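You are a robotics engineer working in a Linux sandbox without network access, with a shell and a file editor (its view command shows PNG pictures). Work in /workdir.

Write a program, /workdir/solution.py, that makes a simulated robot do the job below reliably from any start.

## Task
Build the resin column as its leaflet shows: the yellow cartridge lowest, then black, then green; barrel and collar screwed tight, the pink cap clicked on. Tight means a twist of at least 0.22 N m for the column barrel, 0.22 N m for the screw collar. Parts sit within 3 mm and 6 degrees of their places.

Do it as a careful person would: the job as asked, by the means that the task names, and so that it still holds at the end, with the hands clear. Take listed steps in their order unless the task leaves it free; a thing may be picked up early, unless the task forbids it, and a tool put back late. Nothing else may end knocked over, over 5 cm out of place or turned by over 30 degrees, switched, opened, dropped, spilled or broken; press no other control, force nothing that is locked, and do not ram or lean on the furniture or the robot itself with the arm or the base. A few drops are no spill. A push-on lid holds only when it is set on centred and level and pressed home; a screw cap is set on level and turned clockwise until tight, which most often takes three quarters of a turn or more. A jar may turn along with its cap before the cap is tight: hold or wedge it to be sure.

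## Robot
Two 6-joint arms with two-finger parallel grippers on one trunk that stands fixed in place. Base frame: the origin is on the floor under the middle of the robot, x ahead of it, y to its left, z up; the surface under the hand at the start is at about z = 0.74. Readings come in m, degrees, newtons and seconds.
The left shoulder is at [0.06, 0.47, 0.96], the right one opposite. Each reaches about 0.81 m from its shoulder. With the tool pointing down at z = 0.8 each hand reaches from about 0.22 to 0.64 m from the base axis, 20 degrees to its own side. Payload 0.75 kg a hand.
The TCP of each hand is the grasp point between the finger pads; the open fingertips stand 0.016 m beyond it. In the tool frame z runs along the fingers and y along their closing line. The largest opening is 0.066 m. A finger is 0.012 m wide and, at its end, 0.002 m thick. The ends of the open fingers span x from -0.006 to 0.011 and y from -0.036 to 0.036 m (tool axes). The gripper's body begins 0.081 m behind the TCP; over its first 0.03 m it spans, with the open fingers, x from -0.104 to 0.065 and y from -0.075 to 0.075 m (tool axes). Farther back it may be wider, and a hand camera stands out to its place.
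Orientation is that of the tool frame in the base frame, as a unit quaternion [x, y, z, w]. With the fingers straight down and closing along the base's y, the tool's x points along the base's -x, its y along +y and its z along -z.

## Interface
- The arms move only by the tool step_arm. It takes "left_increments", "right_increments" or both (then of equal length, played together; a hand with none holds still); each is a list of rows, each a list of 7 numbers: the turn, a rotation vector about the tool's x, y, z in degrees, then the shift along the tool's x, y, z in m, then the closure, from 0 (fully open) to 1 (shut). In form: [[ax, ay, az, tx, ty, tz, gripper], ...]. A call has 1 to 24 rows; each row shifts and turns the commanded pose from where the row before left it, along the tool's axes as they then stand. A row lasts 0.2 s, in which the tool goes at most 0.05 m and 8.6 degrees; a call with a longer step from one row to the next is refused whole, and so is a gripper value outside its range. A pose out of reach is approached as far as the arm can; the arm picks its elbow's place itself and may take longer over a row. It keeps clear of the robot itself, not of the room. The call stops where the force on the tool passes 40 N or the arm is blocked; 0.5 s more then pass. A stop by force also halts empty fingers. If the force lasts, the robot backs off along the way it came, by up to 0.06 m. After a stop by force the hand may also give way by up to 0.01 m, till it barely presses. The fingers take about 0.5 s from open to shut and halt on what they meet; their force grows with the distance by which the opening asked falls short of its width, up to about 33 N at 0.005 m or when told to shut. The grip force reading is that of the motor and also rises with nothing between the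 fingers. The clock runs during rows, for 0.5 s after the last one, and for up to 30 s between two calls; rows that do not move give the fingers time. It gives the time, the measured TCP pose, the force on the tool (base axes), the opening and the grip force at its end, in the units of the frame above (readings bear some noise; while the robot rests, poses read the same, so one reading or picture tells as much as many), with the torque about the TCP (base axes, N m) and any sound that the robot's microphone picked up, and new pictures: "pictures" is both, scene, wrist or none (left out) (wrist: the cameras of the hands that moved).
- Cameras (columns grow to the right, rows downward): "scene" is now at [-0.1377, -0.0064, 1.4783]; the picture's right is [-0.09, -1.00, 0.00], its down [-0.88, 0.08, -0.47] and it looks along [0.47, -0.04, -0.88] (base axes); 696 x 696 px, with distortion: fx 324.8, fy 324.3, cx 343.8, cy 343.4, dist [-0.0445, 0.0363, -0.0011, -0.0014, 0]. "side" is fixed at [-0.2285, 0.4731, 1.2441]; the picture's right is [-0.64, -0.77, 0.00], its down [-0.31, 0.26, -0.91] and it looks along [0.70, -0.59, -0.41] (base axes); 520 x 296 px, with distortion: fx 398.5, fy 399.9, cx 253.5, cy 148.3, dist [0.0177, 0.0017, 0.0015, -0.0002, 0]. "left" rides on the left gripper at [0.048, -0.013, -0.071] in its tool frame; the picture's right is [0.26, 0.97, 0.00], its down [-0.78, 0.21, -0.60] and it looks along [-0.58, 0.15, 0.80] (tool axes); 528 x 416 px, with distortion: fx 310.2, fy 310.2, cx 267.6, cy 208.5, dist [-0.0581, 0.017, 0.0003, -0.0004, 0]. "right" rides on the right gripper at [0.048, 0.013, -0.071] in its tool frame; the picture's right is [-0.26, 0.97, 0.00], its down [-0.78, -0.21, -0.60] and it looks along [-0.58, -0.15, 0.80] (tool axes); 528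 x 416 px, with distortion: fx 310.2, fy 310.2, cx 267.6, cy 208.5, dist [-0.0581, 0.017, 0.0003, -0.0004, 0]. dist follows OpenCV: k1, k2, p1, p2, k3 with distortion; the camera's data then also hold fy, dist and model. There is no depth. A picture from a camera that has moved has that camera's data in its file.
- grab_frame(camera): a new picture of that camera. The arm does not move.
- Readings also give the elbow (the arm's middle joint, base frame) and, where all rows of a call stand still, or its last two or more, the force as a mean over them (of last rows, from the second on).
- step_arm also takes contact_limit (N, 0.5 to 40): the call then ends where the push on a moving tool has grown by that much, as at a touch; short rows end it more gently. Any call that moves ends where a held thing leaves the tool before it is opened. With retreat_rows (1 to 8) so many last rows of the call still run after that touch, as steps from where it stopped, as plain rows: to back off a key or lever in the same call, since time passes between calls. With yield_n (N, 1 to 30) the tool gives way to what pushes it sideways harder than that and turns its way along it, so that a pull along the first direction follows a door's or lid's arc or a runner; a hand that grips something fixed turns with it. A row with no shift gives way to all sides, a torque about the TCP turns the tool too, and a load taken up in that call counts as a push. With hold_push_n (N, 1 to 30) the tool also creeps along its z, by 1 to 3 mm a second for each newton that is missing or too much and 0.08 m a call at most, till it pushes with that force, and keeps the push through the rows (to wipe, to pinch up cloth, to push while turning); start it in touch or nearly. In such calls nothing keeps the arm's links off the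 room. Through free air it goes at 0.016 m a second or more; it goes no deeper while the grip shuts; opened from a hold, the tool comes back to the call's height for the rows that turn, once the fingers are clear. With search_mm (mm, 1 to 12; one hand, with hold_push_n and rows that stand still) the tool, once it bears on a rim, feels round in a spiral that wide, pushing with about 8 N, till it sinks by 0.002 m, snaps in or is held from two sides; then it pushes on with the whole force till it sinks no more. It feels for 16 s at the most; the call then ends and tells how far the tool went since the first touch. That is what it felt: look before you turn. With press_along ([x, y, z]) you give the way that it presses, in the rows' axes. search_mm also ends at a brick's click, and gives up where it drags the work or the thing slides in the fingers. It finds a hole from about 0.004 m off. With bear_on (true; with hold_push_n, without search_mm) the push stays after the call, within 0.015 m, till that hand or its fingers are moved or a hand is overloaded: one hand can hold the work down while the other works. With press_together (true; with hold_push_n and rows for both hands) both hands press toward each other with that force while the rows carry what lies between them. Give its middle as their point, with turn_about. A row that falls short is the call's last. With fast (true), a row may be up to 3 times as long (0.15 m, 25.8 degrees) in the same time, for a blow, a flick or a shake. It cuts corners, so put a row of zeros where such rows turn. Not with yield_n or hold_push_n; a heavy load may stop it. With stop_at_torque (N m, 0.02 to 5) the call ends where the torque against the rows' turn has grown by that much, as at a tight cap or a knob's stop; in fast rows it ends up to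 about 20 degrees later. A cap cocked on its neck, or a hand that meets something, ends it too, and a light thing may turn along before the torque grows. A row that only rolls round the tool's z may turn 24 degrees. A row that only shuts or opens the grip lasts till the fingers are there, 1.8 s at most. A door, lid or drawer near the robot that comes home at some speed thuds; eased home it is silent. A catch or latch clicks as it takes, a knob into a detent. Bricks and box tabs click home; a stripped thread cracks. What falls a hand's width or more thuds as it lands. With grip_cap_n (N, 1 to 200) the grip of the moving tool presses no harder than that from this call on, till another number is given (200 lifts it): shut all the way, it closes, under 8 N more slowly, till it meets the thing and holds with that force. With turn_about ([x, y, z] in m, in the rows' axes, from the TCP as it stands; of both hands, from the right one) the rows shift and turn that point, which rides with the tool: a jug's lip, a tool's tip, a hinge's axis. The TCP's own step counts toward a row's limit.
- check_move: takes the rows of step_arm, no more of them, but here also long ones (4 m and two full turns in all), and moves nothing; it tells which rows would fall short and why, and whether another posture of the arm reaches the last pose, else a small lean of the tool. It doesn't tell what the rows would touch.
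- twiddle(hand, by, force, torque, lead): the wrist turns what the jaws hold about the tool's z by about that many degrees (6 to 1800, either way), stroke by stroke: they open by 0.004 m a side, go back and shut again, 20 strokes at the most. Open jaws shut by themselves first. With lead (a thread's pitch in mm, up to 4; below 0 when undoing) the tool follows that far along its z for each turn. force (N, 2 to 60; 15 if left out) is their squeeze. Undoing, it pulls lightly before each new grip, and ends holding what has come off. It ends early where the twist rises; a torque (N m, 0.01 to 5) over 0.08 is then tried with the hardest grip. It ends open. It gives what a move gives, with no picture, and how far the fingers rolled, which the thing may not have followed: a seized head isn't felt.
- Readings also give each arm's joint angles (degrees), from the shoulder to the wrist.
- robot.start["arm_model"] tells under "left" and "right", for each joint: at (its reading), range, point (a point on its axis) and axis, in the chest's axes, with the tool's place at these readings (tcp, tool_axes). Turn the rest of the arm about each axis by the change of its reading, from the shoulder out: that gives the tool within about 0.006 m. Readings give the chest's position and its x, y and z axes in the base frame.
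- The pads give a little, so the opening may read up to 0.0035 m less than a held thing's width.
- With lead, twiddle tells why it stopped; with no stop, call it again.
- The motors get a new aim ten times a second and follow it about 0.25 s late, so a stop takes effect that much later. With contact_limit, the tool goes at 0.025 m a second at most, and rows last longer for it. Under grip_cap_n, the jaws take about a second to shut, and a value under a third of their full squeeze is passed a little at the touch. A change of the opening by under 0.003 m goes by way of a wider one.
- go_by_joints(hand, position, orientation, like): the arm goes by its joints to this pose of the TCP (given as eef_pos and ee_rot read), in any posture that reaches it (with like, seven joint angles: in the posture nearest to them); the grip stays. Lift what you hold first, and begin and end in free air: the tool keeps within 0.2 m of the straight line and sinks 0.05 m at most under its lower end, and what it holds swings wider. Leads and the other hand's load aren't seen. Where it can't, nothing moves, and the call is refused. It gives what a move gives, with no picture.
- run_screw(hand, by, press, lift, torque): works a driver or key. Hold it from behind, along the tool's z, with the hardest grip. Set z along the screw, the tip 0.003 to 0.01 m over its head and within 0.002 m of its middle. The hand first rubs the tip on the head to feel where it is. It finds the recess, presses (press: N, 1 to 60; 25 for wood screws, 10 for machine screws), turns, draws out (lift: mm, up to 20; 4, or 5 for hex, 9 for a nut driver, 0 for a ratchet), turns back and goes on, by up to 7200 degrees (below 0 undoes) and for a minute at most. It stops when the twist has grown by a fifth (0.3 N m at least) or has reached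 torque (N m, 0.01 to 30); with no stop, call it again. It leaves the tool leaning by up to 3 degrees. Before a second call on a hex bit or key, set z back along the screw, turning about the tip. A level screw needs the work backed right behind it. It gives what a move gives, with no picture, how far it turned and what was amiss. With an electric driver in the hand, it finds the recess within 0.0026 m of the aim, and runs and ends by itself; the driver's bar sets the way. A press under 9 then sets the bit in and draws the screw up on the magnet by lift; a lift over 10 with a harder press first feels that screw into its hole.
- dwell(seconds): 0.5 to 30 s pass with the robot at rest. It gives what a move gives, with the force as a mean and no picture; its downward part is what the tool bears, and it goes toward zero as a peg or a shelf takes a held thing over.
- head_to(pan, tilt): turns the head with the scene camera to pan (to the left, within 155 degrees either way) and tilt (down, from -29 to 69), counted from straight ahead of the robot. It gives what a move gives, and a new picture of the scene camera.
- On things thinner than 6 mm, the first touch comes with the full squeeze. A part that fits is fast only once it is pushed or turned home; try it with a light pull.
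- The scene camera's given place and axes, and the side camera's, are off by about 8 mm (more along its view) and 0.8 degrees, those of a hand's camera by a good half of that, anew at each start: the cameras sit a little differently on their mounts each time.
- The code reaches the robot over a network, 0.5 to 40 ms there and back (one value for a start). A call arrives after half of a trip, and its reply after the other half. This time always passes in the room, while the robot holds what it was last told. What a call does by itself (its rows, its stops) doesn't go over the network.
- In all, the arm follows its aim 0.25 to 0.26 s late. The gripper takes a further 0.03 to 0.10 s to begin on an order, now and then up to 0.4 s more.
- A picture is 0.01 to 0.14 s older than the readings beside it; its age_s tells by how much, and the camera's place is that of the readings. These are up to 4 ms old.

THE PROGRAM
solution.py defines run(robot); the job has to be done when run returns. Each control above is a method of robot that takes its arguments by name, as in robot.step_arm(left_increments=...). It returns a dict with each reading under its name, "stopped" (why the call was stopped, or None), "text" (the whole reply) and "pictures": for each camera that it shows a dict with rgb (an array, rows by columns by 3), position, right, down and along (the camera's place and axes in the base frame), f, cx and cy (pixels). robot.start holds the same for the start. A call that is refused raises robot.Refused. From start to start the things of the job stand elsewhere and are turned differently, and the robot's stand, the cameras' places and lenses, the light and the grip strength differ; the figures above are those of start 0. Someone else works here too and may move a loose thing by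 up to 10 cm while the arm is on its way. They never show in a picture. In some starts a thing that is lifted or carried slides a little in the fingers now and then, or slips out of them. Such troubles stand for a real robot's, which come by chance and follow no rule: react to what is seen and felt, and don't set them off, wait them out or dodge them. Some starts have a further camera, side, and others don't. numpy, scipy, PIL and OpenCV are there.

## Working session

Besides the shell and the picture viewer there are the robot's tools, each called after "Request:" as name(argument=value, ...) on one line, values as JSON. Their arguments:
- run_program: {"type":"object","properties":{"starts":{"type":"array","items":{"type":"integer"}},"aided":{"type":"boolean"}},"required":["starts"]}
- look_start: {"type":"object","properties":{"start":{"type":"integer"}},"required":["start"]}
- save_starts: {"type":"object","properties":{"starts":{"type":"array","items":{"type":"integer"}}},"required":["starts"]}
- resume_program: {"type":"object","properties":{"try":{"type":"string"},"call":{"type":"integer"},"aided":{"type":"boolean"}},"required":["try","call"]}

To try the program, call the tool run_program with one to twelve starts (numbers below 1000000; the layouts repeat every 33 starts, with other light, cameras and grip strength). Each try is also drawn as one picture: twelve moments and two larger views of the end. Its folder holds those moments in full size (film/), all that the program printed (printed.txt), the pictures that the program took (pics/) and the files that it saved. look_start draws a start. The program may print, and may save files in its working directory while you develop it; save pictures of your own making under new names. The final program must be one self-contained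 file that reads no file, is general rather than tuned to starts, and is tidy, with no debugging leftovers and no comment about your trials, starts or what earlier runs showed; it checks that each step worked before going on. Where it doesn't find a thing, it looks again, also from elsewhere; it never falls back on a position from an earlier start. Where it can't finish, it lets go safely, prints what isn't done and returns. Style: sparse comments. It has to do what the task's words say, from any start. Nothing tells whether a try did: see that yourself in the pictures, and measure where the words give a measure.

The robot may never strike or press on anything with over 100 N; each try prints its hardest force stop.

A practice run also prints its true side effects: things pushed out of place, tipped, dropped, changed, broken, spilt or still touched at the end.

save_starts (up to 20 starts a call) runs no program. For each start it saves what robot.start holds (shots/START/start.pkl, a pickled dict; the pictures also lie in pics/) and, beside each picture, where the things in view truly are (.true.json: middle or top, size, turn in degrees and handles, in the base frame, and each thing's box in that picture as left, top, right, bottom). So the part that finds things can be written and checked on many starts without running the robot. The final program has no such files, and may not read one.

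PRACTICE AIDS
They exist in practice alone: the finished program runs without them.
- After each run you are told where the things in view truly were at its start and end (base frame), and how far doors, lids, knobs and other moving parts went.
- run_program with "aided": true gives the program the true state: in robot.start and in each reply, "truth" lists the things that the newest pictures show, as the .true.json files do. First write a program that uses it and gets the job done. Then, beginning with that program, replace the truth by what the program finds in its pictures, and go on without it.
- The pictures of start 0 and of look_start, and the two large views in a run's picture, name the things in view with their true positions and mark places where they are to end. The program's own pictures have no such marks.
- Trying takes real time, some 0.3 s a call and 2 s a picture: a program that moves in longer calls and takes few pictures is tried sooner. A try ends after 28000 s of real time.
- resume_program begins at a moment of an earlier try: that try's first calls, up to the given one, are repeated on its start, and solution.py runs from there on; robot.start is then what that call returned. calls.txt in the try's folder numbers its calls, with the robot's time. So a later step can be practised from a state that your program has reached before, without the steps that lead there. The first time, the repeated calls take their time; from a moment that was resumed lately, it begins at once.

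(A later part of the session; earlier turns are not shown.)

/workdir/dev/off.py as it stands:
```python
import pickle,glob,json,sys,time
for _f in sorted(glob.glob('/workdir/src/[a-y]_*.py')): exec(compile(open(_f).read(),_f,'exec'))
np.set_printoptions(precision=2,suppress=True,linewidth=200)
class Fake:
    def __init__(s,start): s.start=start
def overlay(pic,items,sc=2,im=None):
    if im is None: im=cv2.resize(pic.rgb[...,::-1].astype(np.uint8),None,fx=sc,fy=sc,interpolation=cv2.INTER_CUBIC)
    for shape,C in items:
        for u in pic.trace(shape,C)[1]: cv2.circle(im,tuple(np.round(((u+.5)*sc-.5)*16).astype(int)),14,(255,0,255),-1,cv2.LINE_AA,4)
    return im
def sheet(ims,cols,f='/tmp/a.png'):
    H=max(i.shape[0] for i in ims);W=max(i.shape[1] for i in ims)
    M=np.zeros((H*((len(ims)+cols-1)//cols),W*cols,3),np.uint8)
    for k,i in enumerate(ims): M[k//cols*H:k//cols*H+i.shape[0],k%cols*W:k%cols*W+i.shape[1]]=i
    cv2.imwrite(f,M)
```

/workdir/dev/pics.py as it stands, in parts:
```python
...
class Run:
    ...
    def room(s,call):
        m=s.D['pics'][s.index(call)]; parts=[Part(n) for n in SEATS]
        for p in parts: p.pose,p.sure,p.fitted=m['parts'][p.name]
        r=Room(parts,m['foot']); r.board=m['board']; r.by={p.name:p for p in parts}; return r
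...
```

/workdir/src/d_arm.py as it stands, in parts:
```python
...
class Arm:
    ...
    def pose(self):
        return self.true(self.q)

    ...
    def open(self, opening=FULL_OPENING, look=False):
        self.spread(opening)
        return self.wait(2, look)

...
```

View /tmp/a.png

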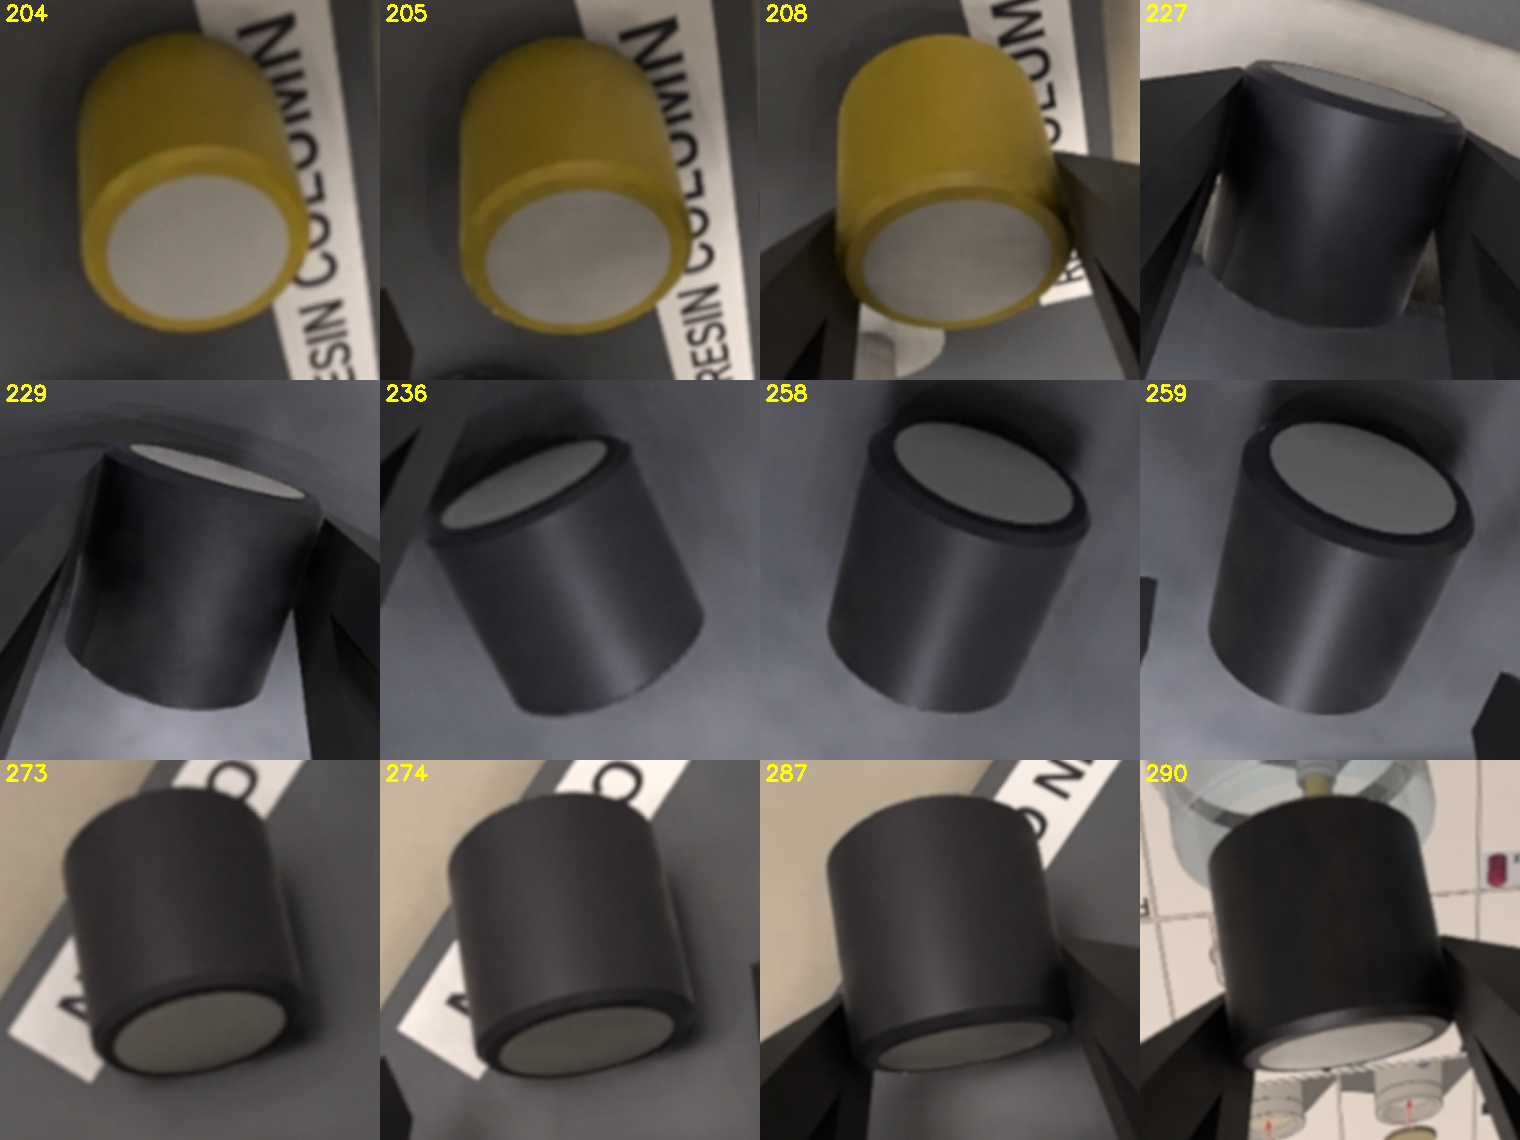

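```bash
cd /workdir && cat > /tmp/t.py <<'E'
exec(open('/workdir/dev/pics.py').read())
R=Run('027_start4')
for c in (223,234,250,258,273):
    print(c,R.room(c).by['black cartridge'].pose[:3,2])
E
python /tmp/t.py; awk '/SETBACK/{print NR}' data/027_start25/log.txt | tr '\n' ' '; echo; awk '/PLAN column head/{f=1} f' data/027_start25/log.txt | grep -v "shut\|strain.*gave\|stroke" | cut -c1-210 | head -120
```

```text
223 [-1.   -0.03 -0.03]
234 [0.71 0.71 0.  ]
250 [ 0.71  0.71 -0.01]
258 [-0.47 -0.88 -0.01]
273 [ 0.71 -0.71  0.  ]
209 215 292 324 348 
[275 629] PLAN column head  left cost 20 tilt 20 az -105 turn -41 sweep 0 none
[276 634] seen column head 0.49 [363.1 244.1 768.4] tilt 0.2 [-4.26 -0.64 -0.65] T[367, 242, 770] t0 z[749, 791] y91.0 @276
[277 636] seen column head 0.47 [363.1 244.6 769.1] tilt 0.2 [0.02 0.53 0.65] T[367, 242, 770] t0 z[749, 791] y91.0 @277
[279 639] settle True [-0.01  0.24 -0.6 ]
[281 643] gauge [ 0.19  0.12  0.25  0.06 -0.65  0.  ] 0.59/0.60 z 24.0 open 12.0 T[368, 243, 793] t0 z[772, 814] y91.0 @281
[282 648] gauge [-0.2  -0.    0.26  0.14 -0.12 -0.  ] 0.71/0.71 z 173.3 open 12.0 T[516, 73, 942] t1 z[920, 963] y155.0 @282
[283 649] gauge [-0.06  0.02  0.07  0.06  0.02 -0.  ] 0.68/0.68 z 163.4 open 12.0 T[517, 72, 932] t1 z[910, 954] y155.0 @283
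[283 649] align [-0.27 -0.97  0.25] 0.63
[293 661] settle True [-0.29  0.53 -0.75]
[294 662] gauge [ 0.05 -0.13 -0.35 -0.47  0.52  0.  ] 0.62/0.70 z 159.4 open 12.0 T[517, 72, 928] t0 z[907, 950] y155.0 @294
[294 662] hover 160.5 [ -0.24   0.41 159.4    0.7   -0.69]
[295 664] gauge [ 0.12 -0.01  0.04 -0.05 -0.29  0.  ] 0.65/0.66 z 150.5 open 12.0 T[517, 72, 919] t0 z[898, 941] y155.0 @295
[295 664] entered 159 [ -0.44   0.44 150.51   0.26  -0.14]
[296 665] sunk 149 [  0.7   -0.32 150.06  -0.18   0.02] F[6.2, -4.8, 1.0] M[0.13, 0.11, 0.02] roll -0.01 open 12.0
[296 665] let go column head
[299 670] column [-0.25 -1.07 -0.01  0.01 -0.04  0.09] [516.2   76.26 748.07] T[517, 72, 778] t0 z[748, 807] y-90.0 @299
[299 670] inspect column head [  0.7  -0.4 149.5] tilt 0.2 149:0.70 150:0.69 155:0.36 157:0.21 159:0.16 T[518, 72, 918] t0 z[897, 939] y155.0 @299
[299 670] place column head [516.2  76.3 917.6] tilt 0.0 T[518, 72, 918] t0 z[897, 939] y155.0 @299
[299 670] PLAN screw collar  left cost 77 tilt 30 az 0 turn 9 sweep 100 none
[301 679] seen screw collar 0.67 [334.9  57.8 754.9] tilt 12.6 [-3.23  0.23 -0.37] T[336, 55, 755] t12 z[738, 772] y-68.0 @301
[302 680] seen screw collar 0.66 [334.9  57.7 755. ] tilt 12.5 [-0.05 -0.04  0.04] T[336, 55, 755] t12 z[738, 772] y-68.0 @302
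[310 691] settle True [-0.01  0.64 -0.91]
[312 694] gauge [-0.09 -0.02  0.37 -0.38 -0.18  0.  ] 0.72/0.72 z 17.3 open 50.7 T[337, 57, 775] t12 z[759, 791] y-69.0 @312
[314 700] gauge [-0.01  0.   -0.03 -0.03  0.01  0.  ] 0.72/0.72 z 202.0 open 50.7 T[367, 86, 960] t10 z[945, 975] y-118.0 @314
[314 700] SETBACK the column is not where it was
[314 700] PUT AWAY screw collar
[319 712] let go screw collar
[331 745] column [ 0.49  0.3  -0.17  0.02  0.   -0.01] [516.2   76.26 748.07] T[518, 72, 778] t0 z[748, 807] y-90.0 @331
[331 745] LOCATE screw collar
[332 747]    REPLY stopped in row 7 (left hand): the force on the tool passed its limit at 53 N (the readings are from after the stop); the commanded pose is now the measured one
[333 748] SETBACK stopped in row 7 (left hand): the force on the tool passed its limit at 53 N (the readings are from after the stop); the commanded pose is now the measured one
[334 754] column [ 0.    0.    0.41  0.12 -0.02  0.  ] [522.09  71.96 748.07] T[523, 69, 777] t0 z[748, 806] y-91.0 @334
[334 754] LOCATE screw collar
[337 773] closely screw collar [338.  57. 755.] 0.03 [344.4  57.2 763.4] tilt 97.8 T[395, 105, 758] t0 z[748, 768] y-68.0 @337
[341 793] survey left [338, 339, 340, 341]
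[346 809] survey right [343, 344, 345, 346]
[351 835] closely screw collar [393. 109. 758.] 0.61 [393.1 108.5 757.9] tilt 1.3 T[395, 105, 758] t0 z[748, 768] y-68.0 @351
[351 835] place screw collar [393.3 108.4 758.1] tilt 0.0 T[395, 105, 758] t0 z[748, 768] y-68.0 @351
[351 835] PLAN screw collar  left cost 79 tilt 30 az -105 turn 9 sweep 100 none
[353 847] seen screw collar 0.58 [393.1 109.2 758. ] tilt 0.3 [-0.28  0.78 -0.11] T[395, 105, 758] t0 z[748, 768] y-68.0 @353
[354 848] seen screw collar 0.60 [393.  109.7 758.4] tilt 0.6 [-0.06  0.58  0.49] T[395, 105, 758] t0 z[748, 768] y-68.0 @354
[355 851] settle True [ 0.43  0.7  -0.76]
[357 854] gauge [ 0.76  0.09  0.41  0.24 -0.17 -0.  ] 0.78/0.78 z 22.8 open 50.2 T[394, 106, 781] t0 z[770, 791] y-68.0 @357
[359 862] gauge [ 0.    0.   -0.12 -0.01  0.02  0.  ] 0.82/0.82 z 204.8 open 50.2 T[524, 67, 962] t1 z[952, 973] y47.0 @359
[360 864] gauge [ 0.08  0.02 -0.03  0.03 -0.04 -0.  ] 0.79/0.79 z 182.0 open 50.2 T[524, 68, 940] t0 z[930, 950] y47.0 @360
[360 864] align [ 0.48 -0.5  -0.11] 0.56
[371 878] settle False [-1.21 -0.63  0.67]
[372 878] gauge [-0.05 -0.01  0.02 -0.03  0.02  0.  ] 0.76/0.76 z 169.4 open 50.2 T[523, 67, 927] t2 z[916, 938] y48.0 @372
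[372 878] hover 168.5 [ -1.16  -0.76 169.4    0.51   1.75]
[373 880] gauge [ 0.01  0.   -0.01  0.   -0.01 -0.  ] 0.73/0.74 z 162.5 open 50.2 T[524, 68, 920] t1 z[910, 930] y47.0 @373
[373 880] entered 167 [ -0.62  -0.01 162.46   0.5   -0.06]
[384 893] settle False [-0.84 -0.49 -2.48]
[385 894] gauge [-0.28  0.06  0.1   0.21  1.04 -0.  ] 0.67/0.68 z 161.1 open 49.9 T[524, 68, 919] t2 z[907, 930] y47.0 @385
[385 894] hover 163.5 [ -1.13  -0.48 161.12   1.85   1.34]
[386 895] gauge [-0.    0.   -0.01  0.01  0.02 -0.  ] 0.68/0.68 z 159.3 open 49.9 T[523, 67, 917] t1 z[906, 927] y47.0 @386
[386 895] entered 162 [ -1.01  -0.24 159.28   0.68   0.13]
[388 899] sunk 149.5 [ -0.77   0.32 151.73   0.29   0.11] F[-0.3, -0.9, 4.0] M[0.16, -0.04, 0.16] roll -0.05 open 49.9
[388 899] firm -40.74 15
[394 913] settle True [-0.47 -0.01  1.19]
[399 927] settle True [-1.67 -0.05 -1.25]
[405 942] settle True [-0.98 -0.85  0.68]
[410 956] settle True [-0.55 -1.15  1.82]
[416 971] settle True [0.07 0.32 1.31]
[422 986] settle True [-0.44 -1.29 -0.44]
[427 1000] settle True [-1.   -1.13 -0.89]
[434 1011] settle True [ 1.09 -1.3   1.64]
[440 1019] result (np.float64(0.21445812045053558), np.float64(3.0467861351181122)) False
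[442 1022] settle True [ 0.99  0.45 -1.87]
[448 1031] result (np.float64(0.32995354343778555), np.float64(1.595719909850683)) False
[448 1031] let go screw collar
[451 1036] column [-0.29 -0.15  0.16  0.04 -0.03 -0.9 ] [522.09  71.96 748.07] T[523, 68, 777] t0 z[748, 806] y-91.0 @451
[451 1036] inspect screw collar [ -0.3   0.  147.1] tilt 0.2 147:0.76 147:0.75 152:0.25 155:0.14 159:0.10 161:0.14 165:0.18 T[523, 68, 905] t0 z[895, 915] y29.0 @451
[451 1036] place screw collar [522.1  72.  904.6] tilt 0.0 T[523, 68, 905] t0 z[895, 915] y29.0 @451
[451 1036] PLAN luer cap  right cost 84 tilt 45 az -75 turn 50 sweep 0 none
[454 1046] seen luer cap 0.64 [ 413.7 -170.8  755.8] tilt 0.1 [ 0.49 -0.54 -0.27] T[414, -173, 756] t0 z[748, 764] y98.0 @454
[455 1048] seen luer cap 0.61 [ 413.5 -170.7  756. ] tilt 0.1 [-0.19  0.09  0.24] T[414, -173, 756] t0 z[748, 764] y98.0 @455
[466 1062] settle False [-1.24 -0.53 -2.34]
[466 1062] SETBACK the hand does not get to the luer cap
[468 1070] column [-0.06 -1.33  0.28  0.    0.    0.18] [522.09  71.96 748.07] T[523, 68, 777] t0 z[748, 806] y-91.0 @468
[468 1070] PLAN luer cap  right cost 84 tilt 45 az -45 turn 50 sweep 0 none
[470 1076] seen luer cap 0.62 [ 413.4 -171.1  755.7] tilt 0.2 [-0.16 -0.47 -0.35] T[414, -173, 756] t0 z[748, 764] y98.0 @470
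[471 1078] seen luer cap 0.63 [ 413.5 -171.4  755.7] tilt 0.3 [ 0.1  -0.29  0.  ] T[414, -173, 756] t0 z[748, 764] y98.0 @471
[478 1087] settle True [-1.26 -0.03 -0.62]
[480 1091] gauge [ 0.4  -0.16  0.56  0.72 -0.14 -0.  ] 0.67/0.69 z 20.9 open 12.1 T[411, -175, 777] t3 z[769, 786] y97.0 @480
[482 1098] gauge [ 0.24  0.12 -0.32  0.73  0.19  0.  ] 0.70/0.69 z 205.2 open 12.1 T[520, 68, 961] t2 z[952, 969] y-169.0 @482
[483 1099] gauge [-0.07 -0.    0.01  0.51  0.1  -0.  ] 0.66/0.66 z 191.3 open 12.1 T[520, 66, 947] t2 z[939, 956] y-169.0 @483
[483 1099] align [ 0.21 -1.    0.72] 0.57
[494 1112] settle False [-0.82  0.18 -1.48]
[495 1113] gauge [ 0.14  0.09 -0.02  0.35 -0.04 -0.  ] 0.66/0.66 z 190.9 open 12.1 T[521, 67, 947] t5 z[938, 956] y-168.0 @495
[495 1113] hover 192.5 [ -1.     0.25 190.91  -3.8   -3.31]
[496 1115] gauge [ 0.03  0.03 -0.04  0.2   0.04  0.  ] 0.66/0.66 z 190.5 open 12.1 T[520, 66, 947] t1 z[939, 955] y-169.0 @496
[497 1118] gauge [-0.05 -0.01  0.04  0.04 -0.06 -0.  ] 0.66/0.66 z 191.1 open 12.1 T[520, 66, 947] t1 z[939, 955] y-168.0 @497
[498 1122] gauge [ 0.06  0.02  0.08 -0.   -0.08  0.  ] 0.67/0.67 z 191.1 open 12.1 T[520, 66, 947] t0 z[939, 955] y-169.0 @498
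[499 1124] gauge [ 0.18  0.05 -0.05  0.1   0.   -0.  ] 0.71/0.71 z 197.0 open 12.1 T[520, 65, 953] t1 z[945, 962] y-169.0 @499
[510 1137] settle False [-1.99  0.11  0.84]
[511 1138] gauge [ 0.1  -0.01 -0.02  0.09 -0.28  0.  ] 0.65/0.67 z 193.1 open 12.1 T[520, 67, 949] t6 z[940, 958] y-168.0 @511
[511 1138] hover 192.5 [ -2.01  -0.02 193.12  -4.48  -3.68]
[512 1140] gauge [ 0.01 -0.01 -0.    0.08 -0.12  0.  ] 0.65/0.66 z 191.2 open 12.1 T[519, 65, 947] t0 z[939, 955] y-169.0 @512
[513 1143] gauge [-0.03  0.    0.02  0.04 -0.12  0.  ] 0.69/0.69 z 190.7 open 12.1 T[520, 66, 947] t0 z[939, 955] y-169.0 @513
[514 1147] gauge [ 0.09  0.03 -0.02 -0.02 -0.04  0.  ] 0.67/0.68 z 191.0 open 12.1 T[519, 65, 947] t0 z[939, 955] y-169.0 @514
[515 1149] gauge [ 0.09 -0.   -0.01  0.03 -0.06  0.  ] 0.66/0.67 z 197.0 open 12.1 T[519, 66, 953] t0 z[945, 961] y-169.0 @515
[526 1162] settle False [-1.1  -0.67 -1.94]
[527 1163] gauge [ 0.01  0.01 -0.02  0.03 -0.16 -0.  ] 0.64/0.65 z 190.5 open 12.1 T[521, 66, 947] t5 z[938, 955] y-168.0 @527
[527 1163] hover 192.5 [ -1.21  -0.66 190.55  -3.37  -3.09]
[528 1164] gauge [-0.01  0.    0.08 -0.    0.02 -0.  ] 0.67/0.68 z 190.8 open 12.1 T[520, 64, 947] t0 z[939, 955] y-169.0 @528
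[529 1168] gauge [ 0.05 -0.03 -0.01  0.   -0.02  0.  ] 0.67/0.67 z 195.0 open 12.1 T[521, 65, 951] t0 z[943, 959] y-168.0 @529
[530 1171] gauge [ 0.04 -0.01  0.1  -0.03 -0.08 -0.  ] 0.66/0.67 z 190.9 open 12.1 T[520, 65, 947] t0 z[939, 955] y-169.0 @530
[531 1173] gauge [-0.03 -0.    0.02 -0.04 -0.07 -0.  ] 0.70/0.70 z 197.3 open 12.1 T[520, 65, 954] t0 z[946, 962] y-169.0 @531
[531 1173] SETBACK the luer cap does not go in
[531 1173] PUT AWAY luer cap
[534 1182] let go luer cap
[537 1189] column [ 0.11 -1.27  0.33  0.    0.    0.21] [522.09  71.96 748.07] T[523, 67, 777] t0 z[748, 806] y-91.0 @537
[537 1189] LOCATE luer cap
[543 1218] closely luer cap [380. 103. 754.] 0.61 [379.8 103.5 756.2] tilt 0.3 T[382, 101, 756] t0 z[748, 764] y172.0 @543
[543 1218] place luer cap [379.9 103.5 756.2] tilt 0.0 T[382, 101, 756] t0 z[748, 764] y172.0 @543
[543 1218] PLAN luer cap  left cost 27 tilt 25 az -105 turn -41 sweep 0 none
[545 1226] seen luer cap 0.57 [379.9 103.8 756.1] tilt 0.0 [-0.    0.3  -0.05] T[382, 101, 756] t0 z[748, 764] y172.0 @545
[546 1228] seen luer cap 0.59 [379.8 103.7 756.1] tilt 0.1 [-0.07 -0.11  0.04] T[382, 101, 756] t0 z[748, 764] y172.0 @546
[547 1230] settle True [-0.02  0.84 -0.88]
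[549 1235] gauge [ 0.08  0.18 -0.14  0.06 -0.13  0.  ] 0.66/0.67 z 23.8 open 12.2 T[382, 101, 780] t1 z[772, 788] y173.0 @549
```

```bash
cd /workdir && awk '/^\[549 /{f=1} f' data/027_start25/log.txt | grep -v "shut\|stroke" | cut -c1-190 | head -64
```

```text
[549 1235] gauge [ 0.08  0.18 -0.14  0.06 -0.13  0.  ] 0.66/0.67 z 23.8 open 12.2 T[382, 101, 780] t1 z[772, 788] y173.0 @549
[550 1240] gauge [-0.12  0.03 -0.01  0.06  0.1   0.  ] 0.67/0.67 z 206.4 open 12.2 T[524, 68, 962] t1 z[954, 970] y-123.0 @550
[551 1242] gauge [-0.06  0.    0.11  0.05 -0.14 -0.  ] 0.67/0.67 z 197.3 open 12.2 T[523, 66, 954] t0 z[946, 962] y-123.0 @551
[551 1242] align [-0.71 -1.14  0.54] 0.68
[560 1254] settle True [ 0.58 -0.04  0.03]
[561 1255] gauge [ 0.   -0.03  0.04  0.01 -0.14  0.  ] 0.65/0.65 z 193.8 open 12.2 T[523, 67, 950] t1 z[942, 958] y-123.0 @561
[561 1255] hover 192.5 [  0.85  -0.27 193.77  -0.38  -0.64]
[562 1256] gauge [-0.05 -0.01  0.02 -0.04  0.02 -0.  ] 0.69/0.70 z 188.6 open 12.2 T[523, 67, 945] t1 z[937, 953] y-123.0 @562
[563 1260] gauge [ 0.09 -0.02  0.06 -0.01 -0.53  0.  ] 0.61/0.63 z 185.5 open 12.2 T[523, 67, 942] t0 z[934, 950] y-122.0 @563
[563 1260] entered 191 [ -0.37   0.02 185.5   -0.21   0.24]
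[564 1262] sunk 186.88 [ -0.25   0.11 189.09  -0.29   0.  ] F[-6.7, 4.5, -3.5] M[-0.1, -0.16, -0.02] roll 0.03 open 12.2
[565 1263]   strain [ -0.22   0.11 189.28  -0.37  -0.21] gave 0.04 F[6.3, -4.9, 1.7] M[0.07, 0.15, -0.01] roll -0.01 open 12.2
[565 1263] SETBACK the cap does not click
[565 1263] PUT AWAY luer cap
[566 1265]   strain [  0.1    0.2  219.86  -0.51  -0.27] gave 0.14 F[-2.2, 1.6, -0.9] M[0.1, 0.07, 0.03] roll -0.01 open 12.2
[567 1270]   strain [-136.39  -28.95   12.12   -0.46    0.07] gave 54.89 F[2.3, -2.6, -1.0] M[0.01, 0.07, 0.01] roll -0.04 open 12.2
[568 1272]   strain [-136.6   -29.11    1.27   -0.85    0.49] gave 0.54 F[3.8, -2.9, 0.4] M[0.08, 0.06, -0.09] roll 0.05 open 12.2
[568 1272] let go luer cap
[570 1275]   strain [-137.83  -27.95   33.77   -0.63    0.23] gave -0.23 F[1.7, -0.1, -1.0] M[0.1, 0.02, -0.03] roll 0.01 open 29.1
[571 1280]   strain [-38.57  25.24 248.95   6.32  -5.84] gave -57.15 F[5.7, -4.9, 3.8] M[0.08, 0.16, 0.0] roll -0.01 open 65.9
[571 1280] column [-0.53 -1.62  0.32  0.04 -0.01 -0.64] [522.09  71.96 748.07] T[523, 67, 777] t0 z[748, 807] y-91.0 @571
[571 1280] LOCATE luer cap
[572 1284]   strain [-165.1     2.32  181.37    4.46  -36.11] gave 42.63 F[3.1, -3.7, 0.5] M[0.04, 0.06, 0.02] roll -0.00 open 65.9
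[573 1287]   strain [-193.27  -30.59  175.99   29.65  -12.9 ] gave -58.65 F[5.9, -8.8, 1.6] M[0.15, 0.07, 0.0] roll -0.02 open 65.9
[574 1296]   strain [-136.19   -4.45   44.31   -5.35  -22.66] gave 79.53 F[3.7, -4.9, 0.3] M[0.15, 0.06, -0.05] roll 0.05 open 65.9
[575 1299]   strain [-149.88  -20.2    46.35   19.18  -25.72] gave -49.66 F[4.7, -7.3, -0.8] M[0.11, 0.05, 0.0] roll -0.00 open 65.9
[576 1302]   strain [-160.82  -33.9    41.39   23.33   -1.82] gave -49.85 F[-0.4, 1.0, -1.8] M[-0.12, -0.15, 0.0] roll -0.00 open 65.9
[576 1302] closely luer cap [385.  41. 753.] 0.56 [384.5  41.5 756.4] tilt 0.8 T[386, 39, 756] t0 z[748, 764] y178.0 @576
[576 1302] place luer cap [384.5  41.6 756.4] tilt 0.0 T[386, 39, 756] t0 z[748, 764] y178.0 @576
[576 1302] PLAN luer cap  left cost 25 tilt 25 az -90 turn -41 sweep 0 none
[577 1309]   strain [-137.8    -9.78   40.81   -0.15    0.84] gave 85.85 F[1.6, -1.1, -0.5] M[0.13, 0.12, -0.11] roll 0.05 open 65.9
[577 1309] seen luer cap 0.63 [384.6  42.2 756.4] tilt 0.0 [ 0.05  0.54 -0.01] T[386, 39, 756] t0 z[748, 764] y178.0 @577
[578 1311]   strain [-137.38  -22.9    17.3    -0.54    1.22] gave -0.02 F[-0.1, -0.6, -0.1] M[-0.04, -0.01, -0.02] roll 0.02 open 34.2
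[578 1311] seen luer cap 0.66 [384.5  42.2 756.4] tilt 0.1 [-0.02 -0.02 -0.01] T[386, 39, 756] t0 z[748, 764] y178.0 @578
[579 1313]   strain [-136.65  -28.86    1.7    -0.48    0.96] gave 0.05 F[-1.3, 1.8, -1.0] M[-0.12, -0.11, 0.11] roll -0.06 open 28.4
[579 1313] settle True [-0.02  0.54  0.97]
[581 1317]   strain [-136.89  -28.94   24.7    -0.29    0.12] gave 0.29 F[1.6, -2.3, -0.7] M[0.12, 0.05, -0.06] roll 0.04 open 12.0
[581 1317] gauge [ 0.73  0.1  -0.11  0.17 -0.02 -0.  ] 0.67/0.67 z 25.1 open 12.0 T[386, 38, 781] t0 z[773, 789] y176.0 @581
[582 1322]   strain [  1.07   1.25 205.9   -0.1   -0.1 ] gave -45.53 F[-5.6, 5.1, -2.5] M[-0.08, 0.0, 0.01] roll -0.04 open 11.8
[582 1322] gauge [ 0.3  -0.08 -0.28  0.08 -0.37 -0.  ] 0.63/0.66 z 206.2 open 11.8 T[524, 68, 962] t0 z[954, 970] y-149.0 @582
[583 1324]   strain [  0.42   1.38 196.21  -0.31  -0.25] gave 0.21 F[-5.4, 4.5, -2.9] M[-0.1, -0.13, -0.01] roll 0.01 open 11.8
[583 1324] gauge [ 0.1   0.09 -0.03  0.22 -0.2  -0.  ] 0.64/0.62 z 196.4 open 11.8 T[524, 68, 952] t0 z[944, 960] y-149.0 @583
[583 1324] align [-0.72 -1.16  0.6 ] 0.67
[584 1325]   strain [  0.61  -0.47 195.32  -0.28  -0.05] gave -0.08 F[0.2, -0.9, -1.1] M[-0.08, -0.19, 0.02] roll 0.01 open 11.8
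[585 1326]   strain [  0.1    0.42 193.92  -0.08  -0.24] gave -0.04 F[-6.1, 6.2, -2.6] M[-0.1, -0.15, 0.01] roll -0.00 open 11.8
[586 1327]   strain [  0.5   -0.3  197.62  -0.07  -0.22] gave -0.09 F[-7.0, 5.5, -1.2] M[-0.15, -0.09, 0.01] roll -0.03 open 11.8
[587 1328]   strain [  0.37   0.74 193.03   0.36  -0.75] gave 0.09 F[-2.7, 2.3, -1.2] M[-0.05, 0.02, 0.02] roll -0.04 open 11.8
[587 1328] settle True [0.37 0.76 0.47]
[588 1329] gauge [ 0.37 -0.03 -0.16 -0.11 -0.44 -0.  ] 0.67/0.67 z 192.9 open 11.8 T[524, 68, 949] t1 z[941, 957] y-149.0 @588
[588 1329] hover 192.5 [  0.79   0.49 192.9   -0.    -0.34]
[589 1331]   strain [ -0.35   0.15 186.89   0.32  -0.1 ] gave -0.10 F[2.5, -2.3, -2.1] M[-0.01, -0.08, -0.02] roll 0.04 open 11.8
[589 1331] gauge [-0.06  0.1  -0.    0.17  0.03  0.  ] 0.64/0.64 z 186.8 open 11.8 T[522, 67, 943] t1 z[935, 951] y-149.0 @589
[589 1331] entered 191 [ -0.33   0.28 186.83   0.23  -0.25]
[590 1332]   strain [ -0.44   0.33 184.59   0.07   0.05] gave -0.00 F[-1.9, 2.5, -3.0] M[-0.13, -0.18, -0.02] roll 0.03 open 11.8
[590 1332] sunk 184.35 [ -0.43   0.35 184.53   0.07   0.05] F[-1.9, 2.5, -3.0] M[-0.13, -0.18, -0.02] roll 0.03 open 11.8
[591 1334]   strain [ -0.15   0.4  184.32  -0.07  -0.02] gave 0.03 F[2.0, -2.1, 3.1] M[-0.06, -0.07, 0.01] roll -0.01 open 11.8
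[593 1336]    REPLY heard: snap
[593 1336]   strain [ -0.12  -0.12 183.13  -0.13   0.22] gave 0.10 F[0.2, -1.0, 6.2] M[-0.23, -0.22, 0.03] roll -0.04 open 11.4
[594 1337]    REPLY heard: pop
[594 1337]   strain [ -0.4   -0.06 183.12  -0.15   0.1 ] gave -0.02 F[5.7, -5.7, 3.0] M[0.16, 0.08, 0.05] roll -0.01 open 11.4
[594 1337] result None True
[594 1337] let go luer cap
[595 1338]    REPLY heard: snap
[597 1342] column [-0.6  -1.04  0.19  0.05 -0.01 -0.47] [522.09  71.96 748.07] T[523, 67, 778] t0 z[748, 807] y-91.0 @597
```

```bash
cd /workdir && grep "PLAN\|SETB\|PINCH\|LOCATE\|PUT\|closely" data/027_start20/log.txt | cut -c1-190 | head -60;  grep "place" data/027_start20/log.txt | head -10| cut -c1-150
```

```text
[36 108] LOCATE column head
[39 138] closely column head [288. 138. 762.] 0.55 [289.  137.4 760.2] tilt 0.8 T[288, 134, 761] t0 z[740, 782] y-106.0 @39
[39 138] LOCATE yellow cartridge
[43 168] closely yellow cartridge [ 519. -160.  762.] 0.63 [ 516.  -163.2  763.4] tilt 0.5 T[511, -168, 763] t0 z[748, 778] y-130.0 @43
[43 168] LOCATE green cartridge
[46 194] closely green cartridge [339. -68. 762.] 0.57 [339.5 -69.  763.3] tilt 0.4 T[336, -73, 763] t0 z[748, 778] y-84.0 @46
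[46 194] LOCATE luer cap
[49 213] closely luer cap [603.   2. 746.] 0.57 [600.9  -2.1 747.5] tilt 88.2 T[597, -8, 746] t90 z[738, 754] y-90.0 @49
[49 213] PLAN large frit  left cost 35 tilt 25 az -105 turn -50 sweep 0 none
[77 266] PLAN seal ring  right cost 26 tilt 15 az 45 turn 47 sweep 0 none
[101 309] PLAN luer cap {'tall': True} None
[101 309] PLAN luer cap {'aside': True} None
[101 309] PINCH luer cap None [1.   0.   0.03]
[101 309] SETBACK the luer cap is out of reach
[101 309] LOCATE luer cap
[106 329] closely luer cap [601.  -1. 746.] 0.56 [601.1  -2.  747.1] tilt 88.1 T[597, -8, 746] t90 z[738, 754] y-90.0 @106
[106 329] PLAN luer cap {'tall': True} None
[106 329] PLAN luer cap {'aside': True} None
[106 329] PINCH luer cap None [ 1.   -0.01  0.03]
[106 329] SETBACK the luer cap is out of reach
[106 329] LOCATE luer cap
[112 355] closely luer cap [601.  -1. 746.] 0.57 [600.9  -1.9 747.2] tilt 87.9 T[597, -8, 746] t90 z[738, 754] y-90.0 @112
[112 355] PLAN luer cap {'tall': True} None
[112 355] PLAN luer cap {'aside': True} None
[112 355] PINCH luer cap None [ 1.   -0.    0.04]
[112 355] SETBACK the luer cap is out of reach
[112 355] PLAN column barrel  right cost 63 tilt 30 az 60 turn 97 sweep 100 none
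[223 560] PLAN yellow cartridge  right cost 8 tilt 20 az 30 turn 47 sweep 0 none
[239 590] PLAN black cartridge  left cost 19 tilt 30 az -75 turn -50 sweep 0 none
[258 629] PLAN green cartridge  right cost 14 tilt 20 az 90 turn 47 sweep 0 none
[278 670] PLAN small frit  left cost 41 tilt 30 az -120 turn -50 sweep 0 none
[299 712] PLAN column head  right cost 16 tilt 25 az 90 turn 47 sweep 0 none
[321 756] PLAN screw collar  right cost 78 tilt 30 az 105 turn 97 sweep 100 none
[420 948] LOCATE luer cap
[425 968] closely luer cap [601.  -1. 745.] 0.55 [600.9  -1.1 745.9] tilt 86.7 T[597, -8, 746] t90 z[738, 754] y-90.0 @425
[425 968] PLAN luer cap  None
[425 968] PINCH luer cap None [1.   0.   0.06]
[425 968] SETBACK the luer cap is out of reach
[426 977] LOCATE luer cap
[431 996] closely luer cap [602.  -1. 745.] 0.54 [601.   -1.5 746. ] tilt 85.9 T[597, -8, 746] t90 z[738, 754] y-90.0 @431
[431 996] PLAN luer cap  None
[431 996] PINCH luer cap ('left', array([596.5,   3.6, 766.2]), array([ 0.37, -0.62, -0.69]), array([0.91, 0.38, 0.15])) [1.   0.02 0.07]
[438 1019] PUT AWAY luer cap
[443 1029] LOCATE luer cap
[448 1053] closely luer cap [517.  91. 757.] 0.57 [517.5  91.1 756.5] tilt 88.5 T[516, 85, 755] t90 z[747, 763] y70.0 @448
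[448 1053] PLAN luer cap  left cost 69 tilt 105 az 0 turn 0 sweep 0 [333.5 -52.  754.5] tilt 90.0
[457 1078] PLAN luer cap  right cost 96 tilt 50 az 0 turn 105 sweep 0 [338.1   2.4 748.1] tilt 0.0
[469 1112] PLAN luer cap  right cost 21 tilt 20 az 60 turn 47 sweep 0 none
[36 108] place seal ring [ 373.3 -140.2  758.8] tilt 0.0 T[370, -145, 760] t0 z[758, 761] y-90.0 @36
[36 108] place screw collar [ 420.  -222.5  758.1] tilt 0.0 T[415, -228, 758] t0 z[748, 768] y-69.0 @36
[36 108] place black cartridge [509.6 104.3 763.1] tilt 0.0 T[507, 97, 764] t0 z[748, 779] y-153.0 @36
[36 108] place large frit [371.9  88.8 759.8] tilt 0.0 T[370, 85, 760] t0 z[758, 763] y-90.0 @36
[36 108] place small frit [369.3 174.2 761.1] tilt 0.0 T[370, 170, 761] t0 z[759, 763] y-90.0 @36
[36 108] place column barrel [336.9  18.6 801.2] tilt 0.0 T[334, 14, 801] t0 z[748, 854] y33.0 @36
[39 138] place column head [289.  137.7 760.6] tilt 0.0 T[288, 134, 761] t0 z[740, 782] y-106.0 @39
[43 168] place yellow cartridge [ 515.9 -163.1  763.4] tilt 0.0 T[511, -168, 763] t0 z[748, 778] y-130.0 @43
[46 194] place green cartridge [339.4 -69.  763.3] tilt 0.0 T[336, -73, 763] t0 z[748, 778] y-84.0 @46
[49 213] place luer cap [600.9  -2.1 747.5] tilt 88.2 T[597, -8, 746] t90 z[738, 754] y-90.0 @49
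```

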